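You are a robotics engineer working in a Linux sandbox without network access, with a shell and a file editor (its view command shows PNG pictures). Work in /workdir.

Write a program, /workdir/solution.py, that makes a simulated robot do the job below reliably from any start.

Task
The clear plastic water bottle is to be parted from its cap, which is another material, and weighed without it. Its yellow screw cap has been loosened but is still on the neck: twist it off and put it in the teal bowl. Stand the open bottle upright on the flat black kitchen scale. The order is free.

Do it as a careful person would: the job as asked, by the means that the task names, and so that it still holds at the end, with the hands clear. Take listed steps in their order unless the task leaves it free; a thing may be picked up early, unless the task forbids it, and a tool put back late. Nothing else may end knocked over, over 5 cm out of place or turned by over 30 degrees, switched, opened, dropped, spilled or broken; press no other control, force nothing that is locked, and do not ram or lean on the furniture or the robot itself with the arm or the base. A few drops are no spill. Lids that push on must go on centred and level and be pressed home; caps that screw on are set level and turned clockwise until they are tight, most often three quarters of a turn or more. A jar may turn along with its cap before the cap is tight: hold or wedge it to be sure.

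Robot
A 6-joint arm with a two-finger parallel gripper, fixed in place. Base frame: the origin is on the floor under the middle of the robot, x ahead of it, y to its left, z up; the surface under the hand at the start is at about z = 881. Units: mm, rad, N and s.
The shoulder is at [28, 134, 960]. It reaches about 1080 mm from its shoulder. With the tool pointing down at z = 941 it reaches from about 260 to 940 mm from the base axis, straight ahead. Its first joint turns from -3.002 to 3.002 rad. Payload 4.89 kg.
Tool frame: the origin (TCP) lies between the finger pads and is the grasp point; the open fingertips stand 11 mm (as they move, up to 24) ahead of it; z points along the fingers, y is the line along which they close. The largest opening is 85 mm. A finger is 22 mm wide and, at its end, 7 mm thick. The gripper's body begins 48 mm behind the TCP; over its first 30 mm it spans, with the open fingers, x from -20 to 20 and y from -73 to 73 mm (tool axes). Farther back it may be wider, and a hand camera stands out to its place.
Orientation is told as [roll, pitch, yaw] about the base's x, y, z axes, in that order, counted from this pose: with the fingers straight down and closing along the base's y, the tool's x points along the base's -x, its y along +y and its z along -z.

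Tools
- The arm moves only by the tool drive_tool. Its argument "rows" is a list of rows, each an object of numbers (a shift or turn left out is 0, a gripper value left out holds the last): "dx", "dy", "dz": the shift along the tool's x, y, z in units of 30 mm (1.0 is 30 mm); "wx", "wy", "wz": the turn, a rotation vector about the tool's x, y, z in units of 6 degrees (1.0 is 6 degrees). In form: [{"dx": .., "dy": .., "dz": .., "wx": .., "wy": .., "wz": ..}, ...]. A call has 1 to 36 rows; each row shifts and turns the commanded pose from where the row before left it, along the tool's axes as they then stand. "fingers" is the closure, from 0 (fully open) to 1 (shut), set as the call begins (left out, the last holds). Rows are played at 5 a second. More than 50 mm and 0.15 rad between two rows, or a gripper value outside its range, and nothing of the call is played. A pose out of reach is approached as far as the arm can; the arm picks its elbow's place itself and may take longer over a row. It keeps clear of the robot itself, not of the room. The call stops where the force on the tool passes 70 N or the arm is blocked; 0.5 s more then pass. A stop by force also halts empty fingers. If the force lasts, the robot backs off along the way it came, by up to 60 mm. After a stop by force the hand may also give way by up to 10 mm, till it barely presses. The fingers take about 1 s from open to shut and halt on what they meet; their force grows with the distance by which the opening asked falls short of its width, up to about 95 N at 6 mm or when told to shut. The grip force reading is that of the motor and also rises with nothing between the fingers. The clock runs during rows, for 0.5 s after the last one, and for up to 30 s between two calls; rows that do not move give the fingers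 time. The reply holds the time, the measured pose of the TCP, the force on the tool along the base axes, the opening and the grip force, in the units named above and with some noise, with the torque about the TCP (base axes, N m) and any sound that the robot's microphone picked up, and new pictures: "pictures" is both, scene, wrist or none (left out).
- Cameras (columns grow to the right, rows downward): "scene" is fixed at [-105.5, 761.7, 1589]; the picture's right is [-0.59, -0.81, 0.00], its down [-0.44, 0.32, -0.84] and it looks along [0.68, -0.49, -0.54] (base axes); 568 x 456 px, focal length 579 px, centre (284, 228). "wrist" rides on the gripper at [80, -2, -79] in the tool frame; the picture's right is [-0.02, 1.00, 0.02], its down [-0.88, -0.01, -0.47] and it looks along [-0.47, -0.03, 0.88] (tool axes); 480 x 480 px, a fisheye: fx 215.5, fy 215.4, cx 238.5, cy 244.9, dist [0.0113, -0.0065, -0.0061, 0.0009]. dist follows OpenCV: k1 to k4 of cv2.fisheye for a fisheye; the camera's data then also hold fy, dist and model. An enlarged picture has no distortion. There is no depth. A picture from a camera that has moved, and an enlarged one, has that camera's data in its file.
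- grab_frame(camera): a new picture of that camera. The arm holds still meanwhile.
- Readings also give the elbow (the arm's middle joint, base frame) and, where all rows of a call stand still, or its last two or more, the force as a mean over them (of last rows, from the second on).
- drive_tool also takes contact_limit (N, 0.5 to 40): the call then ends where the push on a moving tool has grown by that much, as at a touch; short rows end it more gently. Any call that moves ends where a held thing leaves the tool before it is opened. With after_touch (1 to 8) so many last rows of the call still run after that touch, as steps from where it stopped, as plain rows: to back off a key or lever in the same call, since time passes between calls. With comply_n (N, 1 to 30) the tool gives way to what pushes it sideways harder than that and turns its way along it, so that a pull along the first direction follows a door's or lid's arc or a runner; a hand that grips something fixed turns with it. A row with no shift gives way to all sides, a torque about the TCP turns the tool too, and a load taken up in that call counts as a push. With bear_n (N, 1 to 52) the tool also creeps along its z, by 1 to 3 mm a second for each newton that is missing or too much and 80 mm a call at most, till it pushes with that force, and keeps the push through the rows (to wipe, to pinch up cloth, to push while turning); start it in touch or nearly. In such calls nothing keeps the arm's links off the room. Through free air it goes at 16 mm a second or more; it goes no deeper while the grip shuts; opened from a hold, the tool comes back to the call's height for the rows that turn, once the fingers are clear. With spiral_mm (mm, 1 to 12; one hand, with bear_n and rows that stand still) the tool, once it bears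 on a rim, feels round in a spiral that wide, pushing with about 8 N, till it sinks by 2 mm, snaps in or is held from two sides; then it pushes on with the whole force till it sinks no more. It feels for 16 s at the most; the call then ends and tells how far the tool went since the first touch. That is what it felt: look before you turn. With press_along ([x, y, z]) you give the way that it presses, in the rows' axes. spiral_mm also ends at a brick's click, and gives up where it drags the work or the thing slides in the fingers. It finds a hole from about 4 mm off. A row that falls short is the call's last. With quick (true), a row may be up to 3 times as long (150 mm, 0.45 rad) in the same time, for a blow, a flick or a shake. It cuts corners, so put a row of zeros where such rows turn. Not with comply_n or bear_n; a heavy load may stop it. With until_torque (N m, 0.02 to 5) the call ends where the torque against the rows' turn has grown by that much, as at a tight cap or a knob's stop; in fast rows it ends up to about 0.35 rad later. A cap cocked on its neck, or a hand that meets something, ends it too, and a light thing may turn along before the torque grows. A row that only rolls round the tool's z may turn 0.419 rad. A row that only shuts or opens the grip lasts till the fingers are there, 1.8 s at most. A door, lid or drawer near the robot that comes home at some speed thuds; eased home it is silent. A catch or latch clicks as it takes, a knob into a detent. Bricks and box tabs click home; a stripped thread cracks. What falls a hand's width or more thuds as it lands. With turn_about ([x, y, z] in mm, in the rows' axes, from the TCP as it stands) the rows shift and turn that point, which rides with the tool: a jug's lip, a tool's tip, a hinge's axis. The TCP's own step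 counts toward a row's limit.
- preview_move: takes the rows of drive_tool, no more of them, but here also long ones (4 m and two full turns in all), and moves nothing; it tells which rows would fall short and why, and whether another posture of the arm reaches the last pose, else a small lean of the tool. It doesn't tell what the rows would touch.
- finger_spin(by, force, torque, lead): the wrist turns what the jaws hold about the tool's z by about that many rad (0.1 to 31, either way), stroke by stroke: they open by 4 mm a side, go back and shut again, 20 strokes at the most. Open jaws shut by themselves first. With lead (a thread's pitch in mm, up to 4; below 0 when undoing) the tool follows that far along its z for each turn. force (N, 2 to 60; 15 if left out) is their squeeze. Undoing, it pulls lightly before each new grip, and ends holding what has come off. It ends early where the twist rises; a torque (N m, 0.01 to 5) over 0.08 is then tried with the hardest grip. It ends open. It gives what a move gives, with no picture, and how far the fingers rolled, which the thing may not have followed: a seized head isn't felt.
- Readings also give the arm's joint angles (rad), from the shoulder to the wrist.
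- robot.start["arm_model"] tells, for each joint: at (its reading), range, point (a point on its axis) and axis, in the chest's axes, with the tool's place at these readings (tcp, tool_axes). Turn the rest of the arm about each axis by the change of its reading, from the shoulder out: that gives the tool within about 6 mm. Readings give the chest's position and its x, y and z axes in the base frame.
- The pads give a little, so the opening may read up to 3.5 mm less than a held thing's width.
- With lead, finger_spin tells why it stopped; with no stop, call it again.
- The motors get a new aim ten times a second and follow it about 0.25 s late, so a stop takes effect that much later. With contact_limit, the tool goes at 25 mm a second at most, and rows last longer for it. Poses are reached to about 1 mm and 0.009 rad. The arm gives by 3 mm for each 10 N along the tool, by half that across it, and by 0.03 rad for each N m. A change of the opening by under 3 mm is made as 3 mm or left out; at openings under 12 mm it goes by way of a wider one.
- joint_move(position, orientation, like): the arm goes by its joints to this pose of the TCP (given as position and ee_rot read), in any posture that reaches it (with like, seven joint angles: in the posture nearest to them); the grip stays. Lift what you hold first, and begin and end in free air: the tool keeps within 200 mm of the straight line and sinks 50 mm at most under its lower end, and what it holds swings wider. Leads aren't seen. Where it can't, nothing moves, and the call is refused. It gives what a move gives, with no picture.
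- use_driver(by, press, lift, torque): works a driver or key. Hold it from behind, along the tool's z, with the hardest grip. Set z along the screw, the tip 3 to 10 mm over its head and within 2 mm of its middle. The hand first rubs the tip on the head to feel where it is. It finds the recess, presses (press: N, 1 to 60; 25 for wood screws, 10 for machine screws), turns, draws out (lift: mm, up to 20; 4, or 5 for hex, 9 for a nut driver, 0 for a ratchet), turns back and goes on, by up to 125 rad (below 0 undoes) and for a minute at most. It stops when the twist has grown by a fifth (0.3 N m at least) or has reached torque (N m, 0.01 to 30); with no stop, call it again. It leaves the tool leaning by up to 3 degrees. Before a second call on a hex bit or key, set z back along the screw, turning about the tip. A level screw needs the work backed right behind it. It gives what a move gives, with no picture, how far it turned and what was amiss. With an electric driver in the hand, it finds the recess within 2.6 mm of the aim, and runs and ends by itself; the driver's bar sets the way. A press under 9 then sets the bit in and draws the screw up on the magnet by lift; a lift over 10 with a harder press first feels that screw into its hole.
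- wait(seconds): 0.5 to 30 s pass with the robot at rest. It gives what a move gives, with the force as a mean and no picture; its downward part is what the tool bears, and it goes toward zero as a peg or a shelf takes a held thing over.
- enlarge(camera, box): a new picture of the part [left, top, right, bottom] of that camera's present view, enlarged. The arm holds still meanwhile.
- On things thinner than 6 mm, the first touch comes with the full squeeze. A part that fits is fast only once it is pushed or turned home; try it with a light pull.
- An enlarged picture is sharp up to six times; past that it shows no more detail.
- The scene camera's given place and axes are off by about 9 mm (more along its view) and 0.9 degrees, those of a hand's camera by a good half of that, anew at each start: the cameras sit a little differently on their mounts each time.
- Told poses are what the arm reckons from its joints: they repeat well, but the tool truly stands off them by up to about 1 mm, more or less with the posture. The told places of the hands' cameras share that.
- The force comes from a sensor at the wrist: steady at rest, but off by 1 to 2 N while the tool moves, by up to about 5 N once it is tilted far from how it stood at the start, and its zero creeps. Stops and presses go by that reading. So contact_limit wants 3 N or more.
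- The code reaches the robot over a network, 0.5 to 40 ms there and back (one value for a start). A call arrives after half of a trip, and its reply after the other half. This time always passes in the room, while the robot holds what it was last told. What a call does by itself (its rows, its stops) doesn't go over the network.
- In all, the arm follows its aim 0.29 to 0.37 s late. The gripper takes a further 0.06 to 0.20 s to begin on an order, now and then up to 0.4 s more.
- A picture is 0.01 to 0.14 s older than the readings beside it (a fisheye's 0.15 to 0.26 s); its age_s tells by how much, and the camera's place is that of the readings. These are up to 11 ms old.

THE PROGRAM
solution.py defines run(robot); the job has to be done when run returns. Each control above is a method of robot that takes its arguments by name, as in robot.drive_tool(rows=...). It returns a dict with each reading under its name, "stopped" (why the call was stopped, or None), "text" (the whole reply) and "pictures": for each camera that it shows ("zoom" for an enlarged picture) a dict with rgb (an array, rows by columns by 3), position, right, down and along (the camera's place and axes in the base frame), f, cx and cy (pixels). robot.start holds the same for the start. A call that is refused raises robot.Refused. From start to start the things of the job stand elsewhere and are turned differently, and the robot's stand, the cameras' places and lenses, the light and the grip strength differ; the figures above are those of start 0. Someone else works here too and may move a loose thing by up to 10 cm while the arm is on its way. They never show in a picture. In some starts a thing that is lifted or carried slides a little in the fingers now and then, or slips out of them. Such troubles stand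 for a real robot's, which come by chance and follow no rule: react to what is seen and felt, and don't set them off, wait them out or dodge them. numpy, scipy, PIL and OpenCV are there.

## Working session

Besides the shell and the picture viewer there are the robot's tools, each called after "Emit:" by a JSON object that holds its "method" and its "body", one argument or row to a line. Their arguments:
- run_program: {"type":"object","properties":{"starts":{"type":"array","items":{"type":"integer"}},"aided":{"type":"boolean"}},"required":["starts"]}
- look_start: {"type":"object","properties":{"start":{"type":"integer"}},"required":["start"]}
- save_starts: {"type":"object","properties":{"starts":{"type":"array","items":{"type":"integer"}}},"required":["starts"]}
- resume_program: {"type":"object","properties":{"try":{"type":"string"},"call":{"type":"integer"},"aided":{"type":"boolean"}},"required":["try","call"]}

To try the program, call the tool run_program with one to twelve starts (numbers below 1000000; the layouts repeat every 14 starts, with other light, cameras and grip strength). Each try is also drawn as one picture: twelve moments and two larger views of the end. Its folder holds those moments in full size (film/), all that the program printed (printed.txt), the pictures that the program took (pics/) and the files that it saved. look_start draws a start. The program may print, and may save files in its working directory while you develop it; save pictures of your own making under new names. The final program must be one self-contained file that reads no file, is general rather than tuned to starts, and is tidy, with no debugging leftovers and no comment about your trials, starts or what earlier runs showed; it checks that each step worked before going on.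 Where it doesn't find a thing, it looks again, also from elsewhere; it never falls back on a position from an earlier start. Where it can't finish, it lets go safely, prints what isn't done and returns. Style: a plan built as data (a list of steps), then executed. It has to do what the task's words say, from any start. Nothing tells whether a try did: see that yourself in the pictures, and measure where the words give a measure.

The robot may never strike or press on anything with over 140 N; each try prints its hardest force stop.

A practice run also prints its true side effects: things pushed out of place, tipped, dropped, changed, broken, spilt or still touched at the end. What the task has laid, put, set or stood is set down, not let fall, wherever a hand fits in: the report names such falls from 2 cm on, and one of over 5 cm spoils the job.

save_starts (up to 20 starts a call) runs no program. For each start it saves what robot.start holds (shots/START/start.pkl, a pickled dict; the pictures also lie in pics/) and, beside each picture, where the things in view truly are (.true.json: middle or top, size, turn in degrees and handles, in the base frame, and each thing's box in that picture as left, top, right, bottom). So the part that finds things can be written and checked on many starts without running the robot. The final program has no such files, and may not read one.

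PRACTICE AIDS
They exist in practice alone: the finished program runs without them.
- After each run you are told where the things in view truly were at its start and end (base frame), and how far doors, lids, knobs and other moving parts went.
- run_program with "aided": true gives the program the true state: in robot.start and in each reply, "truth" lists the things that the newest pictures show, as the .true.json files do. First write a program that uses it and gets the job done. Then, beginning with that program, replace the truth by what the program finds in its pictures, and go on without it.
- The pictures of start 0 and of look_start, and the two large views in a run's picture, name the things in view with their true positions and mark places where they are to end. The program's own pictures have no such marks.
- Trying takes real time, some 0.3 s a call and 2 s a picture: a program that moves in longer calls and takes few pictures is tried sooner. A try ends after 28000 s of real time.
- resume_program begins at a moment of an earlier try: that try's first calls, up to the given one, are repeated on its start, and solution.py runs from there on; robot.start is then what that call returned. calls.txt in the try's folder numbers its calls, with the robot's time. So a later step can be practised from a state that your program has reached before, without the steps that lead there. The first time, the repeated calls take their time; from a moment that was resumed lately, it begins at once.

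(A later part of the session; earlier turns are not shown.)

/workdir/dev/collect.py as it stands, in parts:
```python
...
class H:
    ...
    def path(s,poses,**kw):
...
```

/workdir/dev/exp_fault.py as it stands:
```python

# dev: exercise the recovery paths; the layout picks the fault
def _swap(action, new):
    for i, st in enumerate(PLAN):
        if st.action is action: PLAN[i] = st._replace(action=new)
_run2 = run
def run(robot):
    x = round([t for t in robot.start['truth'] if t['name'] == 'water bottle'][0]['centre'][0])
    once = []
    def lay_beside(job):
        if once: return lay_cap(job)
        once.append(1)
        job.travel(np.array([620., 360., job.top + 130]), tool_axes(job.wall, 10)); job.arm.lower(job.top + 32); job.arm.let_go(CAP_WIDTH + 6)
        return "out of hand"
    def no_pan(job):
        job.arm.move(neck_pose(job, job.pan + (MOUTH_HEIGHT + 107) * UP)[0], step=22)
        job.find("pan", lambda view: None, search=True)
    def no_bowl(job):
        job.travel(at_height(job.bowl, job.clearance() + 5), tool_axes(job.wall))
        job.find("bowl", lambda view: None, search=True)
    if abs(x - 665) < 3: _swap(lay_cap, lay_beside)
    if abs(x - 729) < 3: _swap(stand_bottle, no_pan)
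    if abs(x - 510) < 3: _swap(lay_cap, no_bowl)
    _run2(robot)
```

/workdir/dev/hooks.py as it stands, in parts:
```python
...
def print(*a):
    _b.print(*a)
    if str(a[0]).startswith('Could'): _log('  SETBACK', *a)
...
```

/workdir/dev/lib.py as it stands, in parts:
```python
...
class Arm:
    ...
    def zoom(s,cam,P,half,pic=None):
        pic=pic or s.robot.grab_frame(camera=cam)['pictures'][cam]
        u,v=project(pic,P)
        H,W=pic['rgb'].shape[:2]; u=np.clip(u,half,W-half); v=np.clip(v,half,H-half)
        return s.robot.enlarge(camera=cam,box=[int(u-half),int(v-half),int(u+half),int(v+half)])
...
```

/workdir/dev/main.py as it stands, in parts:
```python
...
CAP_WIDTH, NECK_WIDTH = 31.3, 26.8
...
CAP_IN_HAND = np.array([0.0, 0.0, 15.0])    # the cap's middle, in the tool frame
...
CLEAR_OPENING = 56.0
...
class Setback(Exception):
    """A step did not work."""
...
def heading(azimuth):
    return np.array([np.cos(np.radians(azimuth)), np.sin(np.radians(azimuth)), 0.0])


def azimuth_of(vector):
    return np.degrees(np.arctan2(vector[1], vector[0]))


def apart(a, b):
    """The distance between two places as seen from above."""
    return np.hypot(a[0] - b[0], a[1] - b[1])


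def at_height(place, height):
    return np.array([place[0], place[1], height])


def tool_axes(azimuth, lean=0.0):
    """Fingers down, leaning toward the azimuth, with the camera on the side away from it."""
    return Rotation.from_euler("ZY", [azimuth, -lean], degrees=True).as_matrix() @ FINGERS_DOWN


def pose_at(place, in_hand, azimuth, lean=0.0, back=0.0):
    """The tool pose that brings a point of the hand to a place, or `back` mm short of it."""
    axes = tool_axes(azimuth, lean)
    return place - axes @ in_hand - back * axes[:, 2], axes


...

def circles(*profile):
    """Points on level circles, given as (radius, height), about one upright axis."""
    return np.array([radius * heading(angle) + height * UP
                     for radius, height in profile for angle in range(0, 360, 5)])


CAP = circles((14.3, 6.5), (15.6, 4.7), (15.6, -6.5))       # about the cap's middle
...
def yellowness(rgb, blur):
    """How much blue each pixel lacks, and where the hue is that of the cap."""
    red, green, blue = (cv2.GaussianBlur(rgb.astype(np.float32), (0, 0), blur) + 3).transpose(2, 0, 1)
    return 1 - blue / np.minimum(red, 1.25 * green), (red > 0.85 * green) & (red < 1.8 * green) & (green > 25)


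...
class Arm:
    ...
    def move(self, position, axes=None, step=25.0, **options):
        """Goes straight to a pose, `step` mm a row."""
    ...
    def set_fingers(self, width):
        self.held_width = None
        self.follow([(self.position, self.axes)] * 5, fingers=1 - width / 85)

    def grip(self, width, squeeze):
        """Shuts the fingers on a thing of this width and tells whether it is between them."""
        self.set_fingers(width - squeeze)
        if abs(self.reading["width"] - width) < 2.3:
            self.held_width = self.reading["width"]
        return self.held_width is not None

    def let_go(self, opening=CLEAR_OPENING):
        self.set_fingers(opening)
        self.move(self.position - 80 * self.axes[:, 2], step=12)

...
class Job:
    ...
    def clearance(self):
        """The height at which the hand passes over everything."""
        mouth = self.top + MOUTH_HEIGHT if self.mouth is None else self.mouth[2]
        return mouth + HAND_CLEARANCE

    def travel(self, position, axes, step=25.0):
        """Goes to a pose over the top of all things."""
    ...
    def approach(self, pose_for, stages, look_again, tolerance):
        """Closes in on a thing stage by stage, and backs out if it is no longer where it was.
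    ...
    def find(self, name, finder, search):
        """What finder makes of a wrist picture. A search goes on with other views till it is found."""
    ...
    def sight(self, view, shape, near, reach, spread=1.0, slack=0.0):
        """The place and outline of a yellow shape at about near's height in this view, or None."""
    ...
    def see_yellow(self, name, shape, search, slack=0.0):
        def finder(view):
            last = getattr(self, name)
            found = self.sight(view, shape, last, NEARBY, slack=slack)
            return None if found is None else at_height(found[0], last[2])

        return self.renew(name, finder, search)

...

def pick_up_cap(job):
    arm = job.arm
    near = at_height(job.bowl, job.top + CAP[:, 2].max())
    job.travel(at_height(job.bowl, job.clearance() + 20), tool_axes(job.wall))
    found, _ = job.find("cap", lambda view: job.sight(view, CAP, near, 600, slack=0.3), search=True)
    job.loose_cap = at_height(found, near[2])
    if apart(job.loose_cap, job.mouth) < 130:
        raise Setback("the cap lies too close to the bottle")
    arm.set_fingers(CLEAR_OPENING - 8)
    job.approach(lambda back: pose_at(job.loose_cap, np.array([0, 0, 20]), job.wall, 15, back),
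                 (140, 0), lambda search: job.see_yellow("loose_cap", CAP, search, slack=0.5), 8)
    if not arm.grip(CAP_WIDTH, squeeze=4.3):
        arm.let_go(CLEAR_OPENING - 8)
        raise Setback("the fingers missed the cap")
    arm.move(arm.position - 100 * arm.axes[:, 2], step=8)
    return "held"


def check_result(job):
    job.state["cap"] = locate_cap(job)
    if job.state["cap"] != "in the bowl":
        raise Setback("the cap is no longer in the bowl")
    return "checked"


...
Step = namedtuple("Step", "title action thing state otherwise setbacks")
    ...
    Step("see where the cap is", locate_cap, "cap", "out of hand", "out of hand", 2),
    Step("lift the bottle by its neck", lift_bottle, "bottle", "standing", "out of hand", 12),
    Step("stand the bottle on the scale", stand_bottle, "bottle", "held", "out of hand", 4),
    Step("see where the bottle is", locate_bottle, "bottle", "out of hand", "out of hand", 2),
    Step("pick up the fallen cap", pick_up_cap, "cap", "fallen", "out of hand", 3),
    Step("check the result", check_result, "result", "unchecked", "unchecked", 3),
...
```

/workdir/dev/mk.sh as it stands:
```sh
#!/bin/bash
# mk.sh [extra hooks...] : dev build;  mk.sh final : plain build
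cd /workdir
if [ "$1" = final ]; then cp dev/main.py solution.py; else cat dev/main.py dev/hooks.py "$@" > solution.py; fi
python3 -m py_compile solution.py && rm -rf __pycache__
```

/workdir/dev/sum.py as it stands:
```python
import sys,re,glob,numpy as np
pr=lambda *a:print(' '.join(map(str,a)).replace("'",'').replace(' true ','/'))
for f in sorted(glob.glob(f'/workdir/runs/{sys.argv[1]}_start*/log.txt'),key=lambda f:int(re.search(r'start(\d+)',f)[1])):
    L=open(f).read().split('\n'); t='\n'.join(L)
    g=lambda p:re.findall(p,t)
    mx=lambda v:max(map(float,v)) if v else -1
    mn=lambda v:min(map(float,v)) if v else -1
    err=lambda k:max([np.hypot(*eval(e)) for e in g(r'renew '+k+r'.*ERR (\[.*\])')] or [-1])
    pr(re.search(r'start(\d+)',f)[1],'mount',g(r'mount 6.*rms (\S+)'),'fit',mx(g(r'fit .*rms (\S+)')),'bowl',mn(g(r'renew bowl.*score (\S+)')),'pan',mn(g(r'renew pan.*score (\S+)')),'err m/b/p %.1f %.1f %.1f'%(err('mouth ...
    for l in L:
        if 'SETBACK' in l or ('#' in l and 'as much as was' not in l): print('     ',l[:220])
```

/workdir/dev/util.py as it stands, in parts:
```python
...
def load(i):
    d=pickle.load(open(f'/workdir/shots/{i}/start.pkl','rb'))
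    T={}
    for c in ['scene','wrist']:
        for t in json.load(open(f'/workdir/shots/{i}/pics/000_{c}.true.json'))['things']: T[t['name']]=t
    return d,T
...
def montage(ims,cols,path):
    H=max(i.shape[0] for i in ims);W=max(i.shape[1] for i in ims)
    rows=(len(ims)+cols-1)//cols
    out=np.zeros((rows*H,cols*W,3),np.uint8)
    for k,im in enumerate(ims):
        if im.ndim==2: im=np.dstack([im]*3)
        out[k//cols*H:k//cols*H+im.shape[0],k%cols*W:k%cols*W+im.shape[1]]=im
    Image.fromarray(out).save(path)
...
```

```bash
cd /workdir && python3 - <<'EOF'
import pickle,numpy as np
d=pickle.load(open('shots/0/start.pkl','rb'))
print(d['arm_model'])
s=open('dev/main.py').read()
def rep(a,b,n=1):
    global s
    assert s.count(a)==n,(s.count(a),a)
    s=s.replace(a,b)
rep('''def circles(*profile):''','''def forearm_end(position, axes):
    """Where the forearm ends for this tool pose, seen from above: it hangs low beside the hand."""
    wrist = position - 260 * axes[:, 2]
    outward = azimuth_of(wrist) - 12
    return wrist - 100 * heading(outward) + 133 * heading(outward - 90)


def circles(*profile):''')
a=s.index('def pick_up_cap(job):'); b=s.index('def check_result')
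s=s[:a]+'''def pick_up_cap(job):
    def before_cap(back):
        return pose_at(job.loose_cap, CAP_IN_HAND, job.wall, 15, back + 5)

    arm = job.arm
    near = at_height(job.bowl, job.top + CAP[:, 2].max())
    job.travel(at_height(job.bowl, job.clearance() + 20), tool_axes(job.wall))
    found, _ = job.find("cap", lambda view: job.sight(view, CAP, near, 600, slack=0.3), search=True)
    job.loose_cap = at_height(found, near[2])
    if min(apart(job.mouth, place) for place in (found, forearm_end(*before_cap(0)))) < 140:
        raise Setback("the bottle stands in the way")
    arm.set_fingers(CLEAR_OPENING - 8)
    job.approach(before_cap, (140, 0),
                 lambda search: job.see_yellow("loose_cap", CAP, search, slack=0.5), 8)
    if not arm.grip(CAP_WIDTH, squeeze=4.3):
        arm.let_go(CLEAR_OPENING - 8)
        raise Setback("the fingers missed the cap")
    arm.move(arm.position - 100 * arm.axes[:, 2], step=8)
    return "held"


'''+s[b:]
rep('''    Step("lift the bottle by its neck",''','''    Step("pick up the fallen cap", pick_up_cap, "cap", "fallen", "left for later", 3),
    Step("lift the bottle by its neck",''')
rep('''    Step("pick up the fallen cap", pick_up_cap, "cap", "fallen", "out of hand", 3),''','''    Step("pick up the fallen cap", pick_up_cap, "cap", "left for later", "left for later", 2),''')
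open('dev/main.py','w').write(s)
e=open('dev/exp_fault.py').read()
e=e.replace("    if abs(x - 729) < 3: _swap(stand_bottle, no_pan)\n    if abs(x - 510) < 3: _swap(lay_cap, no_bowl)\n","    if abs(x - 622) < 3: _swap(lay_cap, lay_beside)\n").replace("np.array([620., 360., job.top + 130])","np.array([*{665: (620., 360.), 622: (590., 490.)}[x], job.top + 130])").replace("tool_axes(job.wall, 10)","tool_axes(job.wall + (30 if x == 622 else 0), 5)")
open('dev/exp_fault.py','w').write(e)
EOF
dev/mk.sh dev/exp_fault.py
```

```text
{'at': [0.23091, -0.24819, 0.0, 1.4282, 1.17967, 1.56975, 0.23335], 'range': [[-2.96706, 2.96706], [-1.65806, 1.95477], [0.0, 0.0], [0.03491, 2.86234], [-1.15192, 4.76475], [-2.96706, 2.96706], [-3.05433, 3.05433]], 'point': [[60.0, 0.0, 0.0], [28.4, 134.3, 0.0], [28.4, 134.3, 0.0], [-43.2, -17.1, 412.0], [309.6, 65.9, 561.3], [280.5, 189.5, 561.3], [377.8, 212.5, 461.2]], 'axis': [[0.0, 0.0, 1.0], [-0.2289, 0.9734, 0.0], [0.0, 0.0, 0.0], [-0.2289, 0.9734, 0.0], [0.2289, -0.9734, 0.0], [-0.9734, -0.2289, 0.0004], [-0.0006, 0.0009, -1.0]], 'slides': [False, False, False, False, False, False, False], 'tcp': [377.7, 212.6, 319.2], 'tool_axes': [[-1.0, 0.0024, 0.0006], [0.0024, 1.0, 0.0009], [-0.0006, 0.0009, -1.0]]}
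```

Emit:
{"method": "run_program", "body": {
  "starts": [43,56],
  "aided": true
}}

```text
start 43: the program ran to its end; ended at 147 s after 146 calls; force stops 0; side effects: none; picture: runs/027_start43/film.png
truly, at the start (base frame, mm): lid middle [665.0, 509.0, 1092.0], turned 148.0 degrees; bead bowl middle [391.0, 364.0, 900.0], turned -168.0 degrees; water bottle middle [665.0, 509.0, 985.0], turned 148.0 degrees; kitchen scale pan top [505.0, 168.0, 897.0], turned -77.0 degrees; stapler arm middle [440.0, -39.0, 920.0], turned to -0.0 degrees (shut 0.0, open 9.0); stapler middle [439.0, -39.0, 895.0], turned -24.0 degrees; hole punch lever middle [642.0, -11.0, 937.0], turned to -0.0 degrees (shut 0.0, open 16.0); kitchen scale tare button middle [416.0, 91.0, 898.0], slid to -0.0 (shut 0.0, open 2.0); cleaning rag middle [523.0, -233.0, 891.0], its own corners [[511.0, -214.0, 882.0], [564.0, -152.0, 908.0], [638.0, -317.0, 881.0], [438.0, -344.0, 882.0]], 47% lying open; hole punch middle [652.0, -13.0, 898.0], turned -102.0 degrees; kitchen scale middle [487.0, 164.0, 888.0], turned -77.0 degrees
truly, at the end (base frame, mm): lid middle [616.0, 360.0, 885.0], turned -176.0 degrees; bead bowl middle [391.0, 364.0, 900.0], turned -168.0 degrees; water bottle middle [503.0, 169.0, 1003.0], turned 155.0 degrees; jar lid middle [518.0, 366.0, 963.0], turned -97.0 degrees; water glass middle [439.0, 500.0, 927.0], turned 45.0 degrees; bead jar middle [518.0, 366.0, 923.0], turned -97.0 degrees; kitchen scale middle [487.0, 164.0, 888.0], turned -77.0 degrees; kitchen scale tare button middle [416.0, 91.0, 898.0], slid to -0.0 (shut 0.0, open 2.0)
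truly, parts that move: stapler arm turns from 0 (shut) to 9 (open) degrees: -0 at the start, -0 to -0 on the way, -0 at the end; hole punch lever turns from 0 (shut) to 16 (open) degrees: -0 at the start, -0 to -0 on the way, -0 at the end; kitchen scale tare button slides from 0 (shut) to 2 (open) mm: -0 at the start, -0 to -0 on the way, -0 at the end; left supply cupboard door turns from 0 (shut) to 108 (open) degrees: 0 at the start, 0 to 0 on the way, 0 at the end
Could not pick up the fallen cap: the way is barred.
Could not pick up the fallen cap: the bottle stands in the way.
Could not pick up the fallen cap: the bottle stands in the way.
NOT DONE: the cap is not in the bowl.
The bottle is on the scale.

start 56: the program ran to its end; ended at 176 s after 136 calls; force stops 0; side effects: none; picture: runs/027_start56/film.png
truly, at the start (base frame, mm): lid middle [622.0, 581.0, 1094.0], turned -92.0 degrees; bead bowl middle [410.0, 343.0, 901.0], turned 119.0 degrees; water bottle middle [622.0, 581.0, 987.0], turned -92.0 degrees; kitchen scale pan top [551.0, 139.0, 899.0], turned -106.0 degrees; stapler arm middle [457.0, -56.0, 922.0], turned to -0.0 degrees (shut 0.0, open 9.0); hole punch lever middle [607.0, -59.0, 939.0], turned to -0.0 degrees (shut 0.0, open 16.0); kitchen scale tare button middle [436.0, 115.0, 900.0], slid to -0.0 (shut 0.0, open 2.0); stapler middle [456.0, -55.0, 897.0], turned -33.0 degrees; kitchen scale middle [534.0, 144.0, 890.0], turned -106.0 degrees; hole punch middle [617.0, -57.0, 900.0], turned -76.0 degrees
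truly, at the end (base frame, mm): lid middle [406.0, 344.0, 894.0], turned -27.0 degrees; bead bowl middle [411.0, 343.0, 901.0], turned 119.0 degrees; water bottle middle [547.0, 140.0, 1005.0], turned -84.0 degrees; kitchen scale pan top [551.0, 139.0, 899.0], turned -106.0 degrees; jar lid middle [578.0, 374.0, 965.0], turned -38.0 degrees; water glass middle [468.0, 500.0, 928.0], turned -5.0 degrees; bead jar middle [578.0, 374.0, 925.0], turned -38.0 degrees; kitchen scale tare button middle [436.0, 115.0, 900.0], slid to -0.0 (shut 0.0, open 2.0); kitchen scale middle [534.0, 144.0, 890.0], turned -106.0 degrees
truly, parts that move: stapler arm turns from 0 (shut) to 9 (open) degrees: -0 at the start, -0 to -0 on the way, -0 at the end; hole punch lever turns from 0 (shut) to 16 (open) degrees: -0 at the start, -0 to -0 on the way, -0 at the end; kitchen scale tare button slides from 0 (shut) to 2 (open) mm: -0 at the start, -0 to -0 on the way, -0 at the end; left supply cupboard door turns from 0 (shut) to 108 (open) degrees: 0 at the start, 0 to 0 on the way, 0 at the end
Could not pick up the fallen cap: the bottle stands in the way.
The cap is in the bowl.
The bottle is on the scale.
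```

```bash
cd /workdir && python3 - <<'EOF'
s=open('dev/main.py').read()
def rep(a,b,n=1):
    global s
    assert s.count(a)==n,(s.count(a),a)
    s=s.replace(a,b)
rep('''    wrist = position - 260 * axes[:, 2]
    outward = azimuth_of(wrist) - 12
    return wrist - 100 * heading(outward) + 133 * heading(outward - 90)''','''    wrist = position - 242 * axes[:, 2]
    outward = azimuth_of(wrist) - 10
    return wrist - 100 * heading(outward) + 127 * heading(outward - 90)''')
open('dev/main.py','w').write(s)
EOF
dev/mk.sh; awk 'length>100{print FILENAME": "FNR": "length}' dev/main.py
```

```text
dev/main.py: 276: 102
dev/main.py: 277: 110
dev/main.py: 285: 104
dev/main.py: 326: 102
dev/main.py: 386: 101
dev/main.py: 458: 102
dev/main.py: 504: 103
dev/main.py: 508: 106
```

Emit:
{"method": "run_program", "body": {
  "starts": [100,101,102,103,104,105,106,107,108,109,110,111],
  "aided": true
}}

```text
start 100: the program ran to its end; ended at 111 s after 98 calls; force stops 0; side effects: none; picture: runs/028_start100/film.png
truly, at the start (base frame, mm): lid middle [729.0, 431.0, 1095.0], turned -76.0 degrees; bead bowl middle [535.0, 348.0, 903.0], turned -77.0 degrees; water bottle middle [729.0, 431.0, 989.0], turned -76.0 degrees; kitchen scale pan top [541.0, 145.0, 900.0], turned -101.0 degrees; stapler arm middle [450.0, -7.0, 923.0], turned to -0.0 degrees (shut 0.0, open 9.0); cleaning rag middle [514.0, -239.0, 894.0], its own corners [[504.0, -218.0, 885.0], [565.0, -165.0, 912.0], [616.0, -338.0, 885.0], [414.0, -337.0, 886.0]], 47% lying open; hole punch lever middle [659.0, -35.0, 940.0], turned to -0.0 degrees (shut 0.0, open 16.0); stapler middle [448.0, -7.0, 898.0], turned -2.0 degrees; hole punch middle [666.0, -27.0, 901.0],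 turned -41.0 degrees; kitchen scale tare button middle [428.0, 112.0, 901.0], slid to -0.0 (shut 0.0, open 2.0)
truly, at the end (base frame, mm): lid middle [530.0, 346.0, 896.0], turned -38.0 degrees; bead bowl middle [535.0, 348.0, 903.0], turned -77.0 degrees; water bottle middle [538.0, 149.0, 1007.0], turned -71.0 degrees; kitchen scale pan top [541.0, 145.0, 900.0], turned -101.0 degrees; jar lid middle [691.0, 349.0, 966.0], turned -115.0 degrees; water glass middle [486.0, 490.0, 930.0], turned -27.0 degrees; bead jar middle [691.0, 349.0, 926.0], turned -115.0 degrees; kitchen scale middle [523.0, 149.0, 891.0], turned -101.0 degrees; kitchen scale tare button middle [428.0, 112.0, 901.0], slid to -0.0 (shut 0.0, open 2.0); stapler arm middle [450.0, -7.0, 923.0], turned to -0.0 degrees (shut 0.0, open 9.0)
truly, parts that move: stapler arm turns from 0 (shut) to 9 (open) degrees: -0 at the start, -0 to -0 on the way, -0 at the end; hole punch lever turns from 0 (shut) to 16 (open) degrees: -0 at the start, -0 to -0 on the way, -0 at the end; kitchen scale tare button slides from 0 (shut) to 2 (open) mm: -0 at the start, -0 to -0 on the way, -0 at the end; left supply cupboard door turns from 0 (shut) to 108 (open) degrees: 0 at the start, 0 to 0 on the way, 0 at the end
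The cap is in the bowl.
The bottle is on the scale.

start 101: the program ran to its end; ended at 107 s after 98 calls; force stops 0; side effects: none; picture: runs/028_start101/film.png
truly, at the start (base frame, mm): lid middle [510.0, 586.0, 1098.0], turned -90.0 degrees; bead bowl middle [386.0, 371.0, 906.0], turned -173.0 degrees; water bottle middle [510.0, 586.0, 992.0], turned -90.0 degrees; kitchen scale pan top [485.0, 197.0, 903.0], turned -71.0 degrees; kitchen scale tare button middle [405.0, 111.0, 904.0], slid to -0.0 (shut 0.0, open 2.0); kitchen scale middle [468.0, 191.0, 894.0], turned -71.0 degrees
truly, at the end (base frame, mm): lid middle [375.0, 369.0, 899.0], turned -42.0 degrees; bead bowl middle [386.0, 371.0, 906.0], turned -173.0 degrees; water bottle middle [485.0, 203.0, 1010.0], turned -86.0 degrees; jar lid middle [553.0, 489.0, 969.0], turned -115.0 degrees; water glass middle [363.0, 530.0, 933.0], turned 3.0 degrees; bead jar middle [553.0, 489.0, 929.0], turned -115.0 degrees; kitchen scale middle [468.0, 191.0, 894.0], turned -71.0 degrees; kitchen scale tare button middle [405.0, 111.0, 904.0], slid to -0.0 (shut 0.0, open 2.0)
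truly, parts that move: kitchen scale tare button slides from 0 (shut) to 2 (open) mm: -0 at the start, -0 to -0 on the way, -0 at the end; stapler arm turns from 0 (shut) to 9 (open) degrees: -0 at the start, -0 to -0 on the way, -0 at the end; left supply cupboard door turns from 0 (shut) to 108 (open) degrees: 0 at the start, 0 to 0 on the way, 0 at the end; hole punch lever turns from 0 (shut) to 16 (open) degrees: -0 at the start, -0 to -0 on the way, -0 at the end
The cap is in the bowl.
The bottle is on the scale.

start 102: the program ran to its end; ended at 112 s after 101 calls; force stops 0; side effects: none; picture: runs/028_start102/film.png
truly, at the start (base frame, mm): lid middle [593.0, 585.0, 1083.0], turned 81.0 degrees; bead bowl middle [512.0, 428.0, 891.0], turned 69.0 degrees; water bottle middle [593.0, 585.0, 977.0], turned 81.0 degrees; kitchen scale pan top [560.0, 272.0, 888.0], turned -82.0 degrees
truly, at the end (base frame, mm): lid middle [501.0, 427.0, 884.0], turned 110.0 degrees; bead bowl middle [512.0, 428.0, 891.0], turned 69.0 degrees; water bottle middle [559.0, 276.0, 995.0], turned 88.0 degrees; kitchen scale pan top [560.0, 272.0, 888.0], turned -82.0 degrees; jar lid middle [643.0, 463.0, 954.0], turned -131.0 degrees; bead jar middle [643.0, 463.0, 914.0], turned -131.0 degrees; water glass middle [469.0, 603.0, 918.0], turned -10.0 degrees; kitchen scale middle [542.0, 269.0, 879.0], turned -82.0 degrees; kitchen scale tare button middle [464.0, 203.0, 889.0], slid to -0.0 (shut 0.0, open 2.0); hole punch lever middle [603.0, 91.0, 928.0], turned to -0.0 degrees (shut 0.0, open 16.0); stapler arm middle [423.0, 83.0, 912.0], turned to -0.0 degrees (shut 0.0, open 9.0)
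truly, parts that move: kitchen scale tare button slides from 0 (shut) to 2 (open) mm: -0 at the start, -0 to -0 on the way, -0 at the end; hole punch lever turns from 0 (shut) to 16 (open) degrees: -0 at the start, -0 to -0 on the way, -0 at the end; stapler arm turns from 0 (shut) to 9 (open) degrees: -0 at the start, -0 to -0 on the way, -0 at the end; left supply cupboard door turns from 0 (shut) to 108 (open) degrees: 0 at the start, 0 to 0 on the way, 0 at the end
The cap is in the bowl.
The bottle is on the scale.

start 103: the program ran to its end; ended at 109 s after 97 calls; force stops 0; side effects: none; picture: runs/028_start103/film.png
truly, at the start (base frame, mm): lid middle [729.0, 470.0, 1087.0], turned -54.0 degrees; bead bowl middle [468.0, 282.0, 895.0], turned 65.0 degrees; water bottle middle [729.0, 470.0, 980.0], turned -54.0 degrees; kitchen scale pan top [549.0, 86.0, 892.0], turned -98.0 degrees
truly, at the end (base frame, mm): lid middle [462.0, 281.0, 887.0], turned 1.0 degrees; bead bowl middle [468.0, 282.0, 895.0], turned 65.0 degrees; water bottle middle [547.0, 84.0, 998.0], turned -42.0 degrees; kitchen scale pan top [549.0, 86.0, 892.0], turned -98.0 degrees; jar lid middle [578.0, 339.0, 958.0], turned -90.0 degrees; water glass middle [508.0, 394.0, 922.0], turned -16.0 degrees; bead jar middle [578.0, 339.0, 918.0], turned -90.0 degrees; kitchen scale middle [531.0, 89.0, 883.0], turned -98.0 degrees; kitchen scale tare button middle [438.0, 47.0, 893.0], slid to -0.0 (shut 0.0, open 2.0)
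truly, parts that move: kitchen scale tare button slides from 0 (shut) to 2 (open) mm: -0 at the start, -0 to -0 on the way, -0 at the end; stapler arm turns from 0 (shut) to 9 (open) degrees: -0 at the start, -0 to -0 on the way, -0 at the end; left supply cupboard door turns from 0 (shut) to 108 (open) degrees: 0 at the start, 0 to 0 on the way, 0 at the end; hole punch lever turns from 0 (shut) to 16 (open) degrees: -0 at the start, -0 to -0 on the way, -0 at the end
The cap is in the bowl.
The bottle is on the scale.

start 104: the program ran to its end; ended at 111 s after 97 calls; force stops 0; side effects: none; picture: runs/028_start104/film.png
truly, at the start (base frame, mm): lid middle [601.0, 558.0, 1084.0], turned 17.0 degrees; bead bowl middle [444.0, 323.0, 892.0], turned -98.0 degrees; water bottle middle [601.0, 558.0, 978.0], turned 17.0 degrees; kitchen scale pan top [569.0, 116.0, 889.0], turned -80.0 degrees; kitchen scale tare button middle [476.0, 43.0, 890.0], slid to -0.0 (shut 0.0, open 2.0); kitchen scale middle [551.0, 112.0, 880.0], turned -80.0 degrees; stapler arm middle [418.0, -64.0, 912.0], turned to -0.0 degrees (shut 0.0, open 9.0); stapler middle [417.0, -64.0, 887.0], turned 10.0 degrees; jar lid middle [664.0, 389.0, 955.0], turned -143.0 degrees
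truly, at the end (base frame, mm): lid middle [438.0, 323.0, 885.0], turned 52.0 degrees; bead bowl middle [444.0, 323.0, 892.0], turned -98.0 degrees; water bottle middle [567.0, 117.0, 996.0], turned 26.0 degrees; kitchen scale pan top [569.0, 116.0, 889.0], turned -80.0 degrees; jar lid middle [664.0, 389.0, 955.0], turned -143.0 degrees; water glass middle [490.0, 525.0, 919.0], turned 25.0 degrees; bead jar middle [664.0, 389.0, 915.0], turned -143.0 degrees; kitchen scale middle [551.0, 112.0, 880.0], turned -80.0 degrees; kitchen scale tare button middle [476.0, 43.0, 890.0], slid to -0.0 (shut 0.0, open 2.0)
truly, parts that move: kitchen scale tare button slides from 0 (shut) to 2 (open) mm: -0 at the start, -0 to -0 on the way, -0 at the end; stapler arm turns from 0 (shut) to 9 (open) degrees: -0 at the start, -0 to -0 on the way, -0 at the end; left supply cupboard door turns from 0 (shut) to 108 (open) degrees: 0 at the start, 0 to 0 on the way, 0 at the end; hole punch lever turns from 0 (shut) to 16 (open) degrees: -0 at the start, -0 to -0 on the way, -0 at the end
The cap is in the bowl.
The bottle is on the scale.

start 105: the program ran to its end; ended at 142 s after 123 calls; force stops 0; side effects: none; picture: runs/028_start105/film.png
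truly, at the start (base frame, mm): lid middle [445.0, 675.0, 1093.0], turned 18.0 degrees; bead bowl middle [361.0, 424.0, 901.0], turned 123.0 degrees; water bottle middle [445.0, 675.0, 987.0], turned 18.0 degrees; kitchen scale pan top [535.0, 224.0, 898.0], turned -96.0 degrees; kitchen scale tare button middle [425.0, 181.0, 899.0], slid to -0.0 (shut 0.0, open 2.0)
truly, at the end (base frame, mm): lid middle [357.0, 423.0, 894.0], turned 57.0 degrees; bead bowl middle [361.0, 424.0, 901.0], turned 123.0 degrees; water bottle middle [532.0, 219.0, 1005.0], turned 28.0 degrees; kitchen scale pan top [535.0, 224.0, 898.0], turned -96.0 degrees; water glass middle [435.0, 555.0, 928.0], turned 28.0 degrees; jar lid middle [618.0, 463.0, 964.0], turned -108.0 degrees; bead jar middle [618.0, 463.0, 924.0], turned -108.0 degrees; kitchen scale tare button middle [425.0, 181.0, 899.0], slid to -0.0 (shut 0.0, open 2.0); kitchen scale middle [517.0, 226.0, 889.0], turned -96.0 degrees
truly, parts that move: kitchen scale tare button slides from 0 (shut) to 2 (open) mm: -0 at the start, -0 to -0 on the way, -0 at the end; left supply cupboard door turns from 0 (shut) to 108 (open) degrees: 0 at the start, 0 to 0 on the way, 0 at the end; stapler arm turns from 0 (shut) to 9 (open) degrees: -0 at the start, -0 to -0 on the way, -0 at the end; hole punch lever turns from 0 (shut) to 16 (open) degrees: -0 at the start, -0 to -0 on the way, -0 at the end
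Could not lift the bottle by its neck: it has slid in the fingers.
The cap is in the bowl.
The bottle is on the scale.

start 106: the program ran to its end; ended at 112 s after 100 calls; force stops 0; side effects: none; picture: runs/028_start106/film.png
truly, at the start (base frame, mm): lid middle [664.0, 602.0, 1090.0], turned 126.0 degrees; bead bowl middle [417.0, 383.0, 898.0], turned 119.0 degrees; water bottle middle [664.0, 602.0, 984.0], turned 126.0 degrees; kitchen scale pan top [598.0, 194.0, 895.0], turned -80.0 degrees; jar lid middle [615.0, 382.0, 961.0], turned -107.0 degrees; bead jar middle [615.0, 382.0, 921.0], turned -107.0 degrees
truly, at the end (base frame, mm): lid middle [406.0, 385.0, 891.0], turned 152.0 degrees; bead bowl middle [417.0, 383.0, 898.0], turned 119.0 degrees; water bottle middle [590.0, 191.0, 1002.0], turned 133.0 degrees; kitchen scale pan top [598.0, 194.0, 895.0], turned -80.0 degrees; jar lid middle [615.0, 382.0, 961.0], turned -107.0 degrees; bead jar middle [615.0, 382.0, 921.0], turned -107.0 degrees; water glass middle [540.0, 559.0, 925.0], turned 9.0 degrees; kitchen scale middle [580.0, 191.0, 886.0], turned -80.0 degrees; kitchen scale tare button middle [506.0, 121.0, 897.0], slid to -0.0 (shut 0.0, open 2.0)
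truly, parts that move: kitchen scale tare button slides from 0 (shut) to 2 (open) mm: -0 at the start, -0 to -0 on the way, -0 at the end; stapler arm turns from 0 (shut) to 9 (open) degrees: -0 at the start, -0 to -0 on the way, -0 at the end; left supply cupboard door turns from 0 (shut) to 108 (open) degrees: 0 at the start, 0 to 0 on the way, 0 at the end; hole punch lever turns from 0 (shut) to 16 (open) degrees: -0 at the start, -0 to -0 on the way, -0 at the end
The cap is in the bowl.
The bottle is on the scale.

start 107: the program ran to its end; ended at 165 s after 154 calls; force stops 0; side effects: none; picture: runs/028_start107/film.png
truly, at the start (base frame, mm): lid middle [712.0, 555.0, 1088.0], turned -55.0 degrees; bead bowl middle [476.0, 403.0, 895.0], turned -172.0 degrees; water bottle middle [712.0, 555.0, 981.0], turned -55.0 degrees; kitchen scale pan top [570.0, 158.0, 893.0], turned -91.0 degrees; stapler arm middle [474.0, 17.0, 916.0], turned to -0.0 degrees (shut 0.0, open 9.0); stapler middle [472.0, 18.0, 891.0], turned -6.0 degrees; kitchen scale tare button middle [465.0, 105.0, 894.0], slid to -0.0 (shut 0.0, open 2.0)
truly, at the end (base frame, mm): lid middle [463.0, 403.0, 888.0], turned -24.0 degrees; bead bowl middle [476.0, 403.0, 895.0], turned -172.0 degrees; water bottle middle [568.0, 158.0, 999.0], turned -37.0 degrees; kitchen scale pan top [570.0, 158.0, 893.0], turned -91.0 degrees; jar lid middle [665.0, 352.0, 959.0], turned -45.0 degrees; water glass middle [507.0, 595.0, 922.0], turned -4.0 degrees; bead jar middle [665.0, 352.0, 919.0], turned -45.0 degrees; kitchen scale middle [552.0, 158.0, 884.0], turned -91.0 degrees; kitchen scale tare button middle [465.0, 105.0, 894.0], slid to -0.0 (shut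 0.0, open 2.0)
truly, parts that move: stapler arm turns from 0 (shut) to 9 (open) degrees: -0 at the start, -0 to -0 on the way, -0 at the end; kitchen scale tare button slides from 0 (shut) to 2 (open) mm: -0 at the start, -0 to -0 on the way, -0 at the end; left supply cupboard door turns from 0 (shut) to 108 (open) degrees: 0 at the start, 0 to 0 on the way, 0 at the end; hole punch lever turns from 0 (shut) to 16 (open) degrees: -0 at the start, -0 to -0 on the way, -0 at the end
Could not lift the bottle by its neck: it has slid in the fingers.
Could not lift the bottle by its neck: it has slid in the fingers.
The cap is in the bowl.
The bottle is on the scale.

start 108: the program ran to its end; ended at 112 s after 103 calls; force stops 0; side effects: none; picture: runs/028_start108/film.png
truly, at the start (base frame, mm): lid middle [853.0, -93.0, 1098.0], turned -139.0 degrees; bead bowl middle [548.0, 11.0, 906.0], turned -13.0 degrees; water bottle middle [853.0, -93.0, 992.0], turned -139.0 degrees; kitchen scale pan top [510.0, -246.0, 903.0], turned -145.0 degrees
truly, at the end (base frame, mm): lid middle [542.0, 21.0, 899.0], turned -101.0 degrees; bead bowl middle [548.0, 11.0, 906.0], turned -13.0 degrees; water bottle middle [508.0, -244.0, 1010.0], turned -134.0 degrees; kitchen scale pan top [510.0, -246.0, 903.0], turned -145.0 degrees; jar lid middle [654.0, -98.0, 969.0], turned -77.0 degrees; water glass middle [679.0, 93.0, 933.0], turned -92.0 degrees; bead jar middle [654.0, -98.0, 929.0], turned -77.0 degrees; kitchen scale tare button middle [406.0, -192.0, 904.0], slid to -0.0 (shut 0.0, open 2.0); kitchen scale middle [500.0, -232.0, 894.0], turned -145.0 degrees; stapler arm middle [343.0, -276.0, 926.0], turned to -0.0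 degrees (shut 0.0, open 9.0)
truly, parts that move: kitchen scale tare button slides from 0 (shut) to 2 (open) mm: -0 at the start, -0 to -0 on the way, -0 at the end; stapler arm turns from 0 (shut) to 9 (open) degrees: -0 at the start, -0 to -0 on the way, -0 at the end; left supply cupboard door turns from 0 (shut) to 108 (open) degrees: 0 at the start, 0 to 0 on the way, 0 at the end; hole punch lever turns from 0 (shut) to 16 (open) degrees: -0 at the start, -0 to -0 on the way, -0 at the end
The cap is in the bowl.
The bottle is on the scale.

start 109: the program ran to its end; ended at 108 s after 97 calls; force stops 0; side effects: none; picture: runs/028_start109/film.png
truly, at the start (base frame, mm): lid middle [483.0, 614.0, 1097.0], turned 113.0 degrees; bead bowl middle [325.0, 359.0, 904.0], turned 153.0 degrees; water bottle middle [483.0, 614.0, 990.0], turned 113.0 degrees; kitchen scale pan top [479.0, 210.0, 902.0], turned -75.0 degrees
truly, at the end (base frame, mm): lid middle [315.0, 362.0, 897.0], turned 119.0 degrees; bead bowl middle [325.0, 359.0, 904.0], turned 153.0 degrees; water bottle middle [475.0, 211.0, 1008.0], turned 121.0 degrees; kitchen scale pan top [479.0, 210.0, 902.0], turned -75.0 degrees; jar lid middle [516.0, 379.0, 968.0], turned -110.0 degrees; bead jar middle [516.0, 379.0, 928.0], turned -110.0 degrees; water glass middle [339.0, 588.0, 931.0], turned -50.0 degrees; kitchen scale middle [462.0, 205.0, 893.0], turned -75.0 degrees; kitchen scale tare button middle [393.0, 130.0, 903.0], slid to -0.0 (shut 0.0, open 2.0); stapler arm middle [399.0, 24.0, 925.0], turned to -0.0 degrees (shut 0.0, open 9.0); stapler middle [397.0, 23.0, 900.0], turned 30.0 degrees
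truly, parts that move: kitchen scale tare button slides from 0 (shut) to 2 (open) mm: -0 at the start, -0 to -0 on the way, -0 at the end; stapler arm turns from 0 (shut) to 9 (open) degrees: -0 at the start, -0 to -0 on the way, -0 at the end; left supply cupboard door turns from 0 (shut) to 108 (open) degrees: 0 at the start, 0 to 0 on the way, 0 at the end; hole punch lever turns from 0 (shut) to 16 (open) degrees: -0 at the start, -0 to -0 on the way, -0 at the end
The cap is in the bowl.
The bottle is on the scale.

start 110: the program ran to its end; ended at 112 s after 99 calls; force stops 0; side effects: none; picture: runs/028_start110/film.png
truly, at the start (base frame, mm): lid middle [678.0, 437.0, 1097.0], turned 2.0 degrees; bead bowl middle [469.0, 327.0, 904.0], turned -7.0 degrees; water bottle middle [678.0, 437.0, 990.0], turned 2.0 degrees; kitchen scale pan top [556.0, 144.0, 902.0], turned -83.0 degrees; stapler arm middle [421.0, -60.0, 925.0], turned to -0.0 degrees (shut 0.0, open 9.0); hole punch lever middle [654.0, -89.0, 942.0], turned to -0.0 degrees (shut 0.0, open 16.0); stapler middle [420.0, -61.0, 900.0], turned 50.0 degrees; kitchen scale tare button middle [460.0, 76.0, 903.0], slid to -0.0 (shut 0.0, open 2.0); hole punch middle [664.0, -88.0, 903.0], turned -82.0 degrees; cleaning rag middle [513.0, -263.0, 896.0], its own corners [[503.0, -243.0, 887.0], [562.0, -188.0, 913.0], [618.0, -360.0, 886.0], [416.0, -365.0, 887.0]], 47% lying open; kitchen scale middle [538.0, 141.0, 893.0], turned -83.0 degrees
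truly, at the end (base frame, mm): lid middle [456.0, 324.0, 897.0], turned 56.0 degrees; bead bowl middle [469.0, 327.0, 904.0], turned -7.0 degrees; water bottle middle [548.0, 144.0, 1008.0], turned 10.0 degrees; jar lid middle [668.0, 354.0, 968.0], turned -52.0 degrees; water glass middle [521.0, 482.0, 931.0], turned 7.0 degrees; bead jar middle [668.0, 354.0, 928.0], turned -52.0 degrees; kitchen scale middle [538.0, 141.0, 893.0], turned -83.0 degrees; kitchen scale tare button middle [460.0, 76.0, 903.0], slid to -0.0 (shut 0.0, open 2.0)
truly, parts that move: stapler arm turns from 0 (shut) to 9 (open) degrees: -0 at the start, -0 to -0 on the way, -0 at the end; hole punch lever turns from 0 (shut) to 16 (open) degrees: -0 at the start, -0 to -0 on the way, -0 at the end; kitchen scale tare button slides from 0 (shut) to 2 (open) mm: -0 at the start, -0 to -0 on the way, -0 at the end; left supply cupboard door turns from 0 (shut) to 108 (open) degrees: 0 at the start, 0 to 0 on the way, 0 at the end
The cap is in the bowl.
The bottle is on the scale.

start 111: the program ran to its end; ended at 107 s after 98 calls; force stops 0; side effects: none; picture: runs/028_start111/film.png
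truly, at the start (base frame, mm): lid middle [579.0, 448.0, 1096.0], turned 18.0 degrees; bead bowl middle [500.0, 298.0, 904.0], turned 146.0 degrees; water bottle middle [579.0, 448.0, 990.0], turned 18.0 degrees; kitchen scale pan top [545.0, 130.0, 901.0], turned -99.0 degrees; kitchen scale tare button middle [434.0, 92.0, 902.0], slid to -0.0 (shut 0.0, open 2.0); stapler arm middle [436.0, -19.0, 924.0], turned to -0.0 degrees (shut 0.0, open 9.0); kitchen scale middle [528.0, 133.0, 892.0], turned -99.0 degrees
truly, at the end (base frame, mm): lid middle [486.0, 298.0, 897.0], turned 47.0 degrees; bead bowl middle [500.0, 298.0, 904.0], turned 146.0 degrees; water bottle middle [542.0, 132.0, 1008.0], turned 25.0 degrees; jar lid middle [649.0, 363.0, 967.0], turned -84.0 degrees; bead jar middle [649.0, 363.0, 927.0], turned -84.0 degrees; kitchen scale middle [528.0, 133.0, 892.0], turned -99.0 degrees; kitchen scale tare button middle [434.0, 92.0, 902.0], slid to -0.0 (shut 0.0, open 2.0); water glass middle [482.0, 547.0, 931.0], turned -53.0 degrees; stapler arm middle [436.0, -19.0, 924.0], turned to -0.0 degrees (shut 0.0, open 9.0); stapler middle [435.0, -18.0, 899.0], turned -46.0 degrees
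truly, parts that move: kitchen scale tare button slides from 0 (shut) to 2 (open) mm: -0 at the start, -0 to -0 on the way, -0 at the end; stapler arm turns from 0 (shut) to 9 (open) degrees: -0 at the start, -0 to -0 on the way, -0 at the end; left supply cupboard door turns from 0 (shut) to 108 (open) degrees: 0 at the start, 0 to 0 on the way, 0 at the end; hole punch lever turns from 0 (shut) to 16 (open) degrees: -0 at the start, -0 to -0 on the way, -0 at the end
The cap is in the bowl.
The bottle is on the scale.
```

```bash
cd /workdir && python3 dev/sum.py 028 | sed 's/ grip \[[^]]*\]//' | cut -c1-230
```

```text
100 mount [0.12] fit 1.09 bowl 0.83 pan 0.9 err m/b/p 2.3 4.6 3.6 lean 35.0 W [0.0, -5.2, -0.1] band 0.56 0.03 sag [1.0/-0.2, 0.0/-0.2, 0.5/0.8, 0.5/-0.2]
101 mount [0.22] fit 0.17 bowl 0.84 pan 0.92 err m/b/p 1.4 4.7 5.1 lean 35.0 W [-0.1, -6.5, -0.8] band 0.6 0.07 sag [0.0/-1.0, 0.5/-0.0, 1.0/1.0, 1.0/-0.0]
102 mount [0.16] fit 0.1 bowl 0.79 pan 0.9 err m/b/p 1.8 4.3 7.9 lean 35.0 W [-0.6, -2.9, 1.7] band 0.6 0.15 sag [1.0/-0.8, 0.0/-0.8, -0.5/-0.8, -2.0/-1.8]
103 mount [0.21] fit 0.22 bowl 0.82 pan 0.91 err m/b/p 2.8 3.7 2.8 lean 35.0 W [0.2, -4.3, 0.6] band 0.6 0.06 sag [0.5/1.3, 0.0/1.3, 1.0/2.3, 1.0/2.3]
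104 mount [0.20] fit 0.23 bowl 0.85 pan 0.92 err m/b/p 2.6 2.8 9.0 lean 35.0 W [0.3, -4.4, 0.9] band 0.67 0.18 sag [0.5/0.8, 0.0/0.8, -0.5/0.8, -2.5/-1.2]
105 mount [0.20] fit 0.57 bowl 0.79 pan 0.92 err m/b/p 2.2 4.7 3.9 lean 35.0 W [-0.8, -7.5, -4.2, -6.5, -2.8] band 0.61 0.17 sag [0.5/-0.4, 19.0/19.6, -0.5/-0.4, 5.0/5.6, 4.0/3.6]
        SETBACK Could not lift the bottle by its neck: it has slid in the fingers.
106 mount [0.14] fit 0.17 bowl 0.91 pan 0.9 err m/b/p 3.4 4.0 11.4 lean 42.0 W [-0.8, -6.0, -2.2] band 0.54 0.07 sag [-0.5/-0.0, 0.5/1.0, 0.0/-0.0, 0.0/1.0]
107 mount [0.20] fit 3.87 bowl 0.81 pan 0.9 err m/b/p 3.1 3.1 8.9 lean 42.0 W [0.5, -7.0, -2.0, -7.0, 0.4, -6.2, -1.9] band 0.63 0.25 sag [0.0/0.6, 23.5/22.6, 27.5/27.6, 0.5/1.6, -0.5/0.6, 3.0/3.6]
        SETBACK Could not lift the bottle by its neck: it has slid in the fingers.
        SETBACK Could not lift the bottle by its neck: it has slid in the fingers.
108 mount [0.17] fit 0.12 bowl 0.73 pan 0.92 err m/b/p 4.0 3.3 2.2 lean 35.0 W [0.4, -5.2, -1.0] band 0.77 0.42 sag [0.0/0.0, -0.5/0.0, 0.5/1.0, -1.0/0.0]
109 mount [0.21] fit 0.17 bowl 0.91 pan 0.92 err m/b/p 1.8 4.2 8.5 lean 35.0 W [0.1, -5.2, -1.0] band 0.62 0.07 sag [0.0/2.4, 0.0/2.4, 0.0/2.4, 0.0/1.4]
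110 mount [0.27] fit 3.59 bowl 0.79 pan 0.91 err m/b/p 2.8 4.2 7.6 lean 35.0 W [-0.3, -2.8, 1.7] band 0.63 0.05 sag [0.5/0.9, 0.0/0.9, 0.5/0.9, 0.5/0.9]
111 mount [0.19] fit 0.13 bowl 0.69 pan 0.9 err m/b/p 2.3 4.9 2.8 lean 35.0 W [0.5, -4.8, -0.4] band 0.62 0.07 sag [1.0/-0.6, 0.0/-0.6, 0.0/-0.6, -0.5/-0.6]
```

```bash
cd /workdir; ls runs/028_start108/pics | grep png | tr '\n' ' '; cat > dev/t7.py <<'EOF'
from util import *
from main import *
import glob,os,sys
rows=[]
for run in sorted(glob.glob('/workdir/runs/02[1-9]_*')+glob.glob('/workdir/runs/03*_*')):
    r=os.path.basename(run); zs=sorted(glob.glob(run+'/pics/*zoom.png'))
    bg=[];fg=[];p99=[]
    for z in zs[-14:]:
        im=np.array(Image.open(z).convert('RGB')); lack,hue=yellowness(im,1.0)
        h,w=lack.shape; border=np.ones_like(hue); border[h//6:-h//6,w//6:-w//6]=False
        bg.append(np.median(lack[border])); p99.append(np.percentile((lack*hue)[border],95)); fg.append(np.percentile(lack,99))
    if zs: rows.append((max(bg),r,min(bg),max(p99),min(fg)))
rows.sort()
for x in rows[:4]+rows[-8:]: print(x[1],'bg %.2f..%.2f p95 %.2f  fg min %.2f'%(x[2],x[0],x[3],x[4]))
print(sorted([(round(float(x[4]),2),x[1]) for x in rows])[:6])
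EOF
python3 dev/t7.py; python3 - <<'EOF'
import sys; sys.path.insert(0,'/workdir/dev')
from util import *
import glob
fs=sorted(glob.glob('/workdir/runs/028_start108/pics/*.png'))
ims=[cv2.resize(np.array(Image.open(f).convert('RGB')),(150,150),interpolation=cv2.INTER_AREA) for f in fs]
montage(ims,8,'/workdir/dev/m108.png')
EOF
```

```text
000_scene.png 000_wrist.png 001_wrist.png 002_wrist.png 003_scene.png 004_wrist.png 005_zoom.png 006_zoom.png 007_zoom.png 008_zoom.png 009_scene.png 010_zoom.png 015_wrist.png 016_zoom.png 019_wrist.png 020_zoom.png 023_wrist.png 025_zoom.png 028_wrist.png 029_zoom.png 032_wrist.png 034_zoom.png 037_wrist.png 038_zoom.png 043_wrist.png 044_zoom.png 047_wrist.png 048_zoom.png 051_wrist.png 052_zoom.png 057_wrist.png 061_wrist.png 064_wrist.png 067_wrist.png 071_wrist.png 077_wrist.png 078_wrist.png 082_wrist.png 083_zoom.png 086_wrist.png 087_zoom.png 090_wrist.png 091_zoom.png 095_wrist.png 097_wrist.png 100_wrist.png 101_wrist.png 103_wrist.png 109_wrist.png 114_wrist.png 115_zoom.png 116_wrist.png 119_wrist.png 120_wrist.png 022_start38 bg -0.04..0.03 p95 0.04  fg min 0.62
028_start109 bg 0.02..0.05 p95 0.12  fg min 0.65
023_start71 bg -0.05..0.06 p95 0.10  fg min 0.67
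027_start56 bg -0.06..0.08 p95 0.11  fg min 0.66
027_start43 bg 0.00..0.24 p95 0.49  fg min 0.46
024_start19 bg 0.19..0.25 p95 0.27  fg min 0.80
024_start62 bg 0.10..0.25 p95 0.29  fg min 0.30
023_start64 bg 0.09..0.25 p95 0.27  fg min 0.82
023_start59 bg 0.15..0.27 p95 0.81  fg min 0.49
022_start52 bg 0.07..0.31 p95 0.74  fg min 0.37
022_start39 bg 0.07..0.35 p95 0.91  fg min 0.45
028_start108 bg 0.15..0.38 p95 0.43  fg min 0.79
[(0.25, '022_start11'), (0.3, '024_start62'), (0.32, '028_start100'), (0.37, '022_start52'), (0.39, '023_start53'), (0.45, '022_start39')]
```

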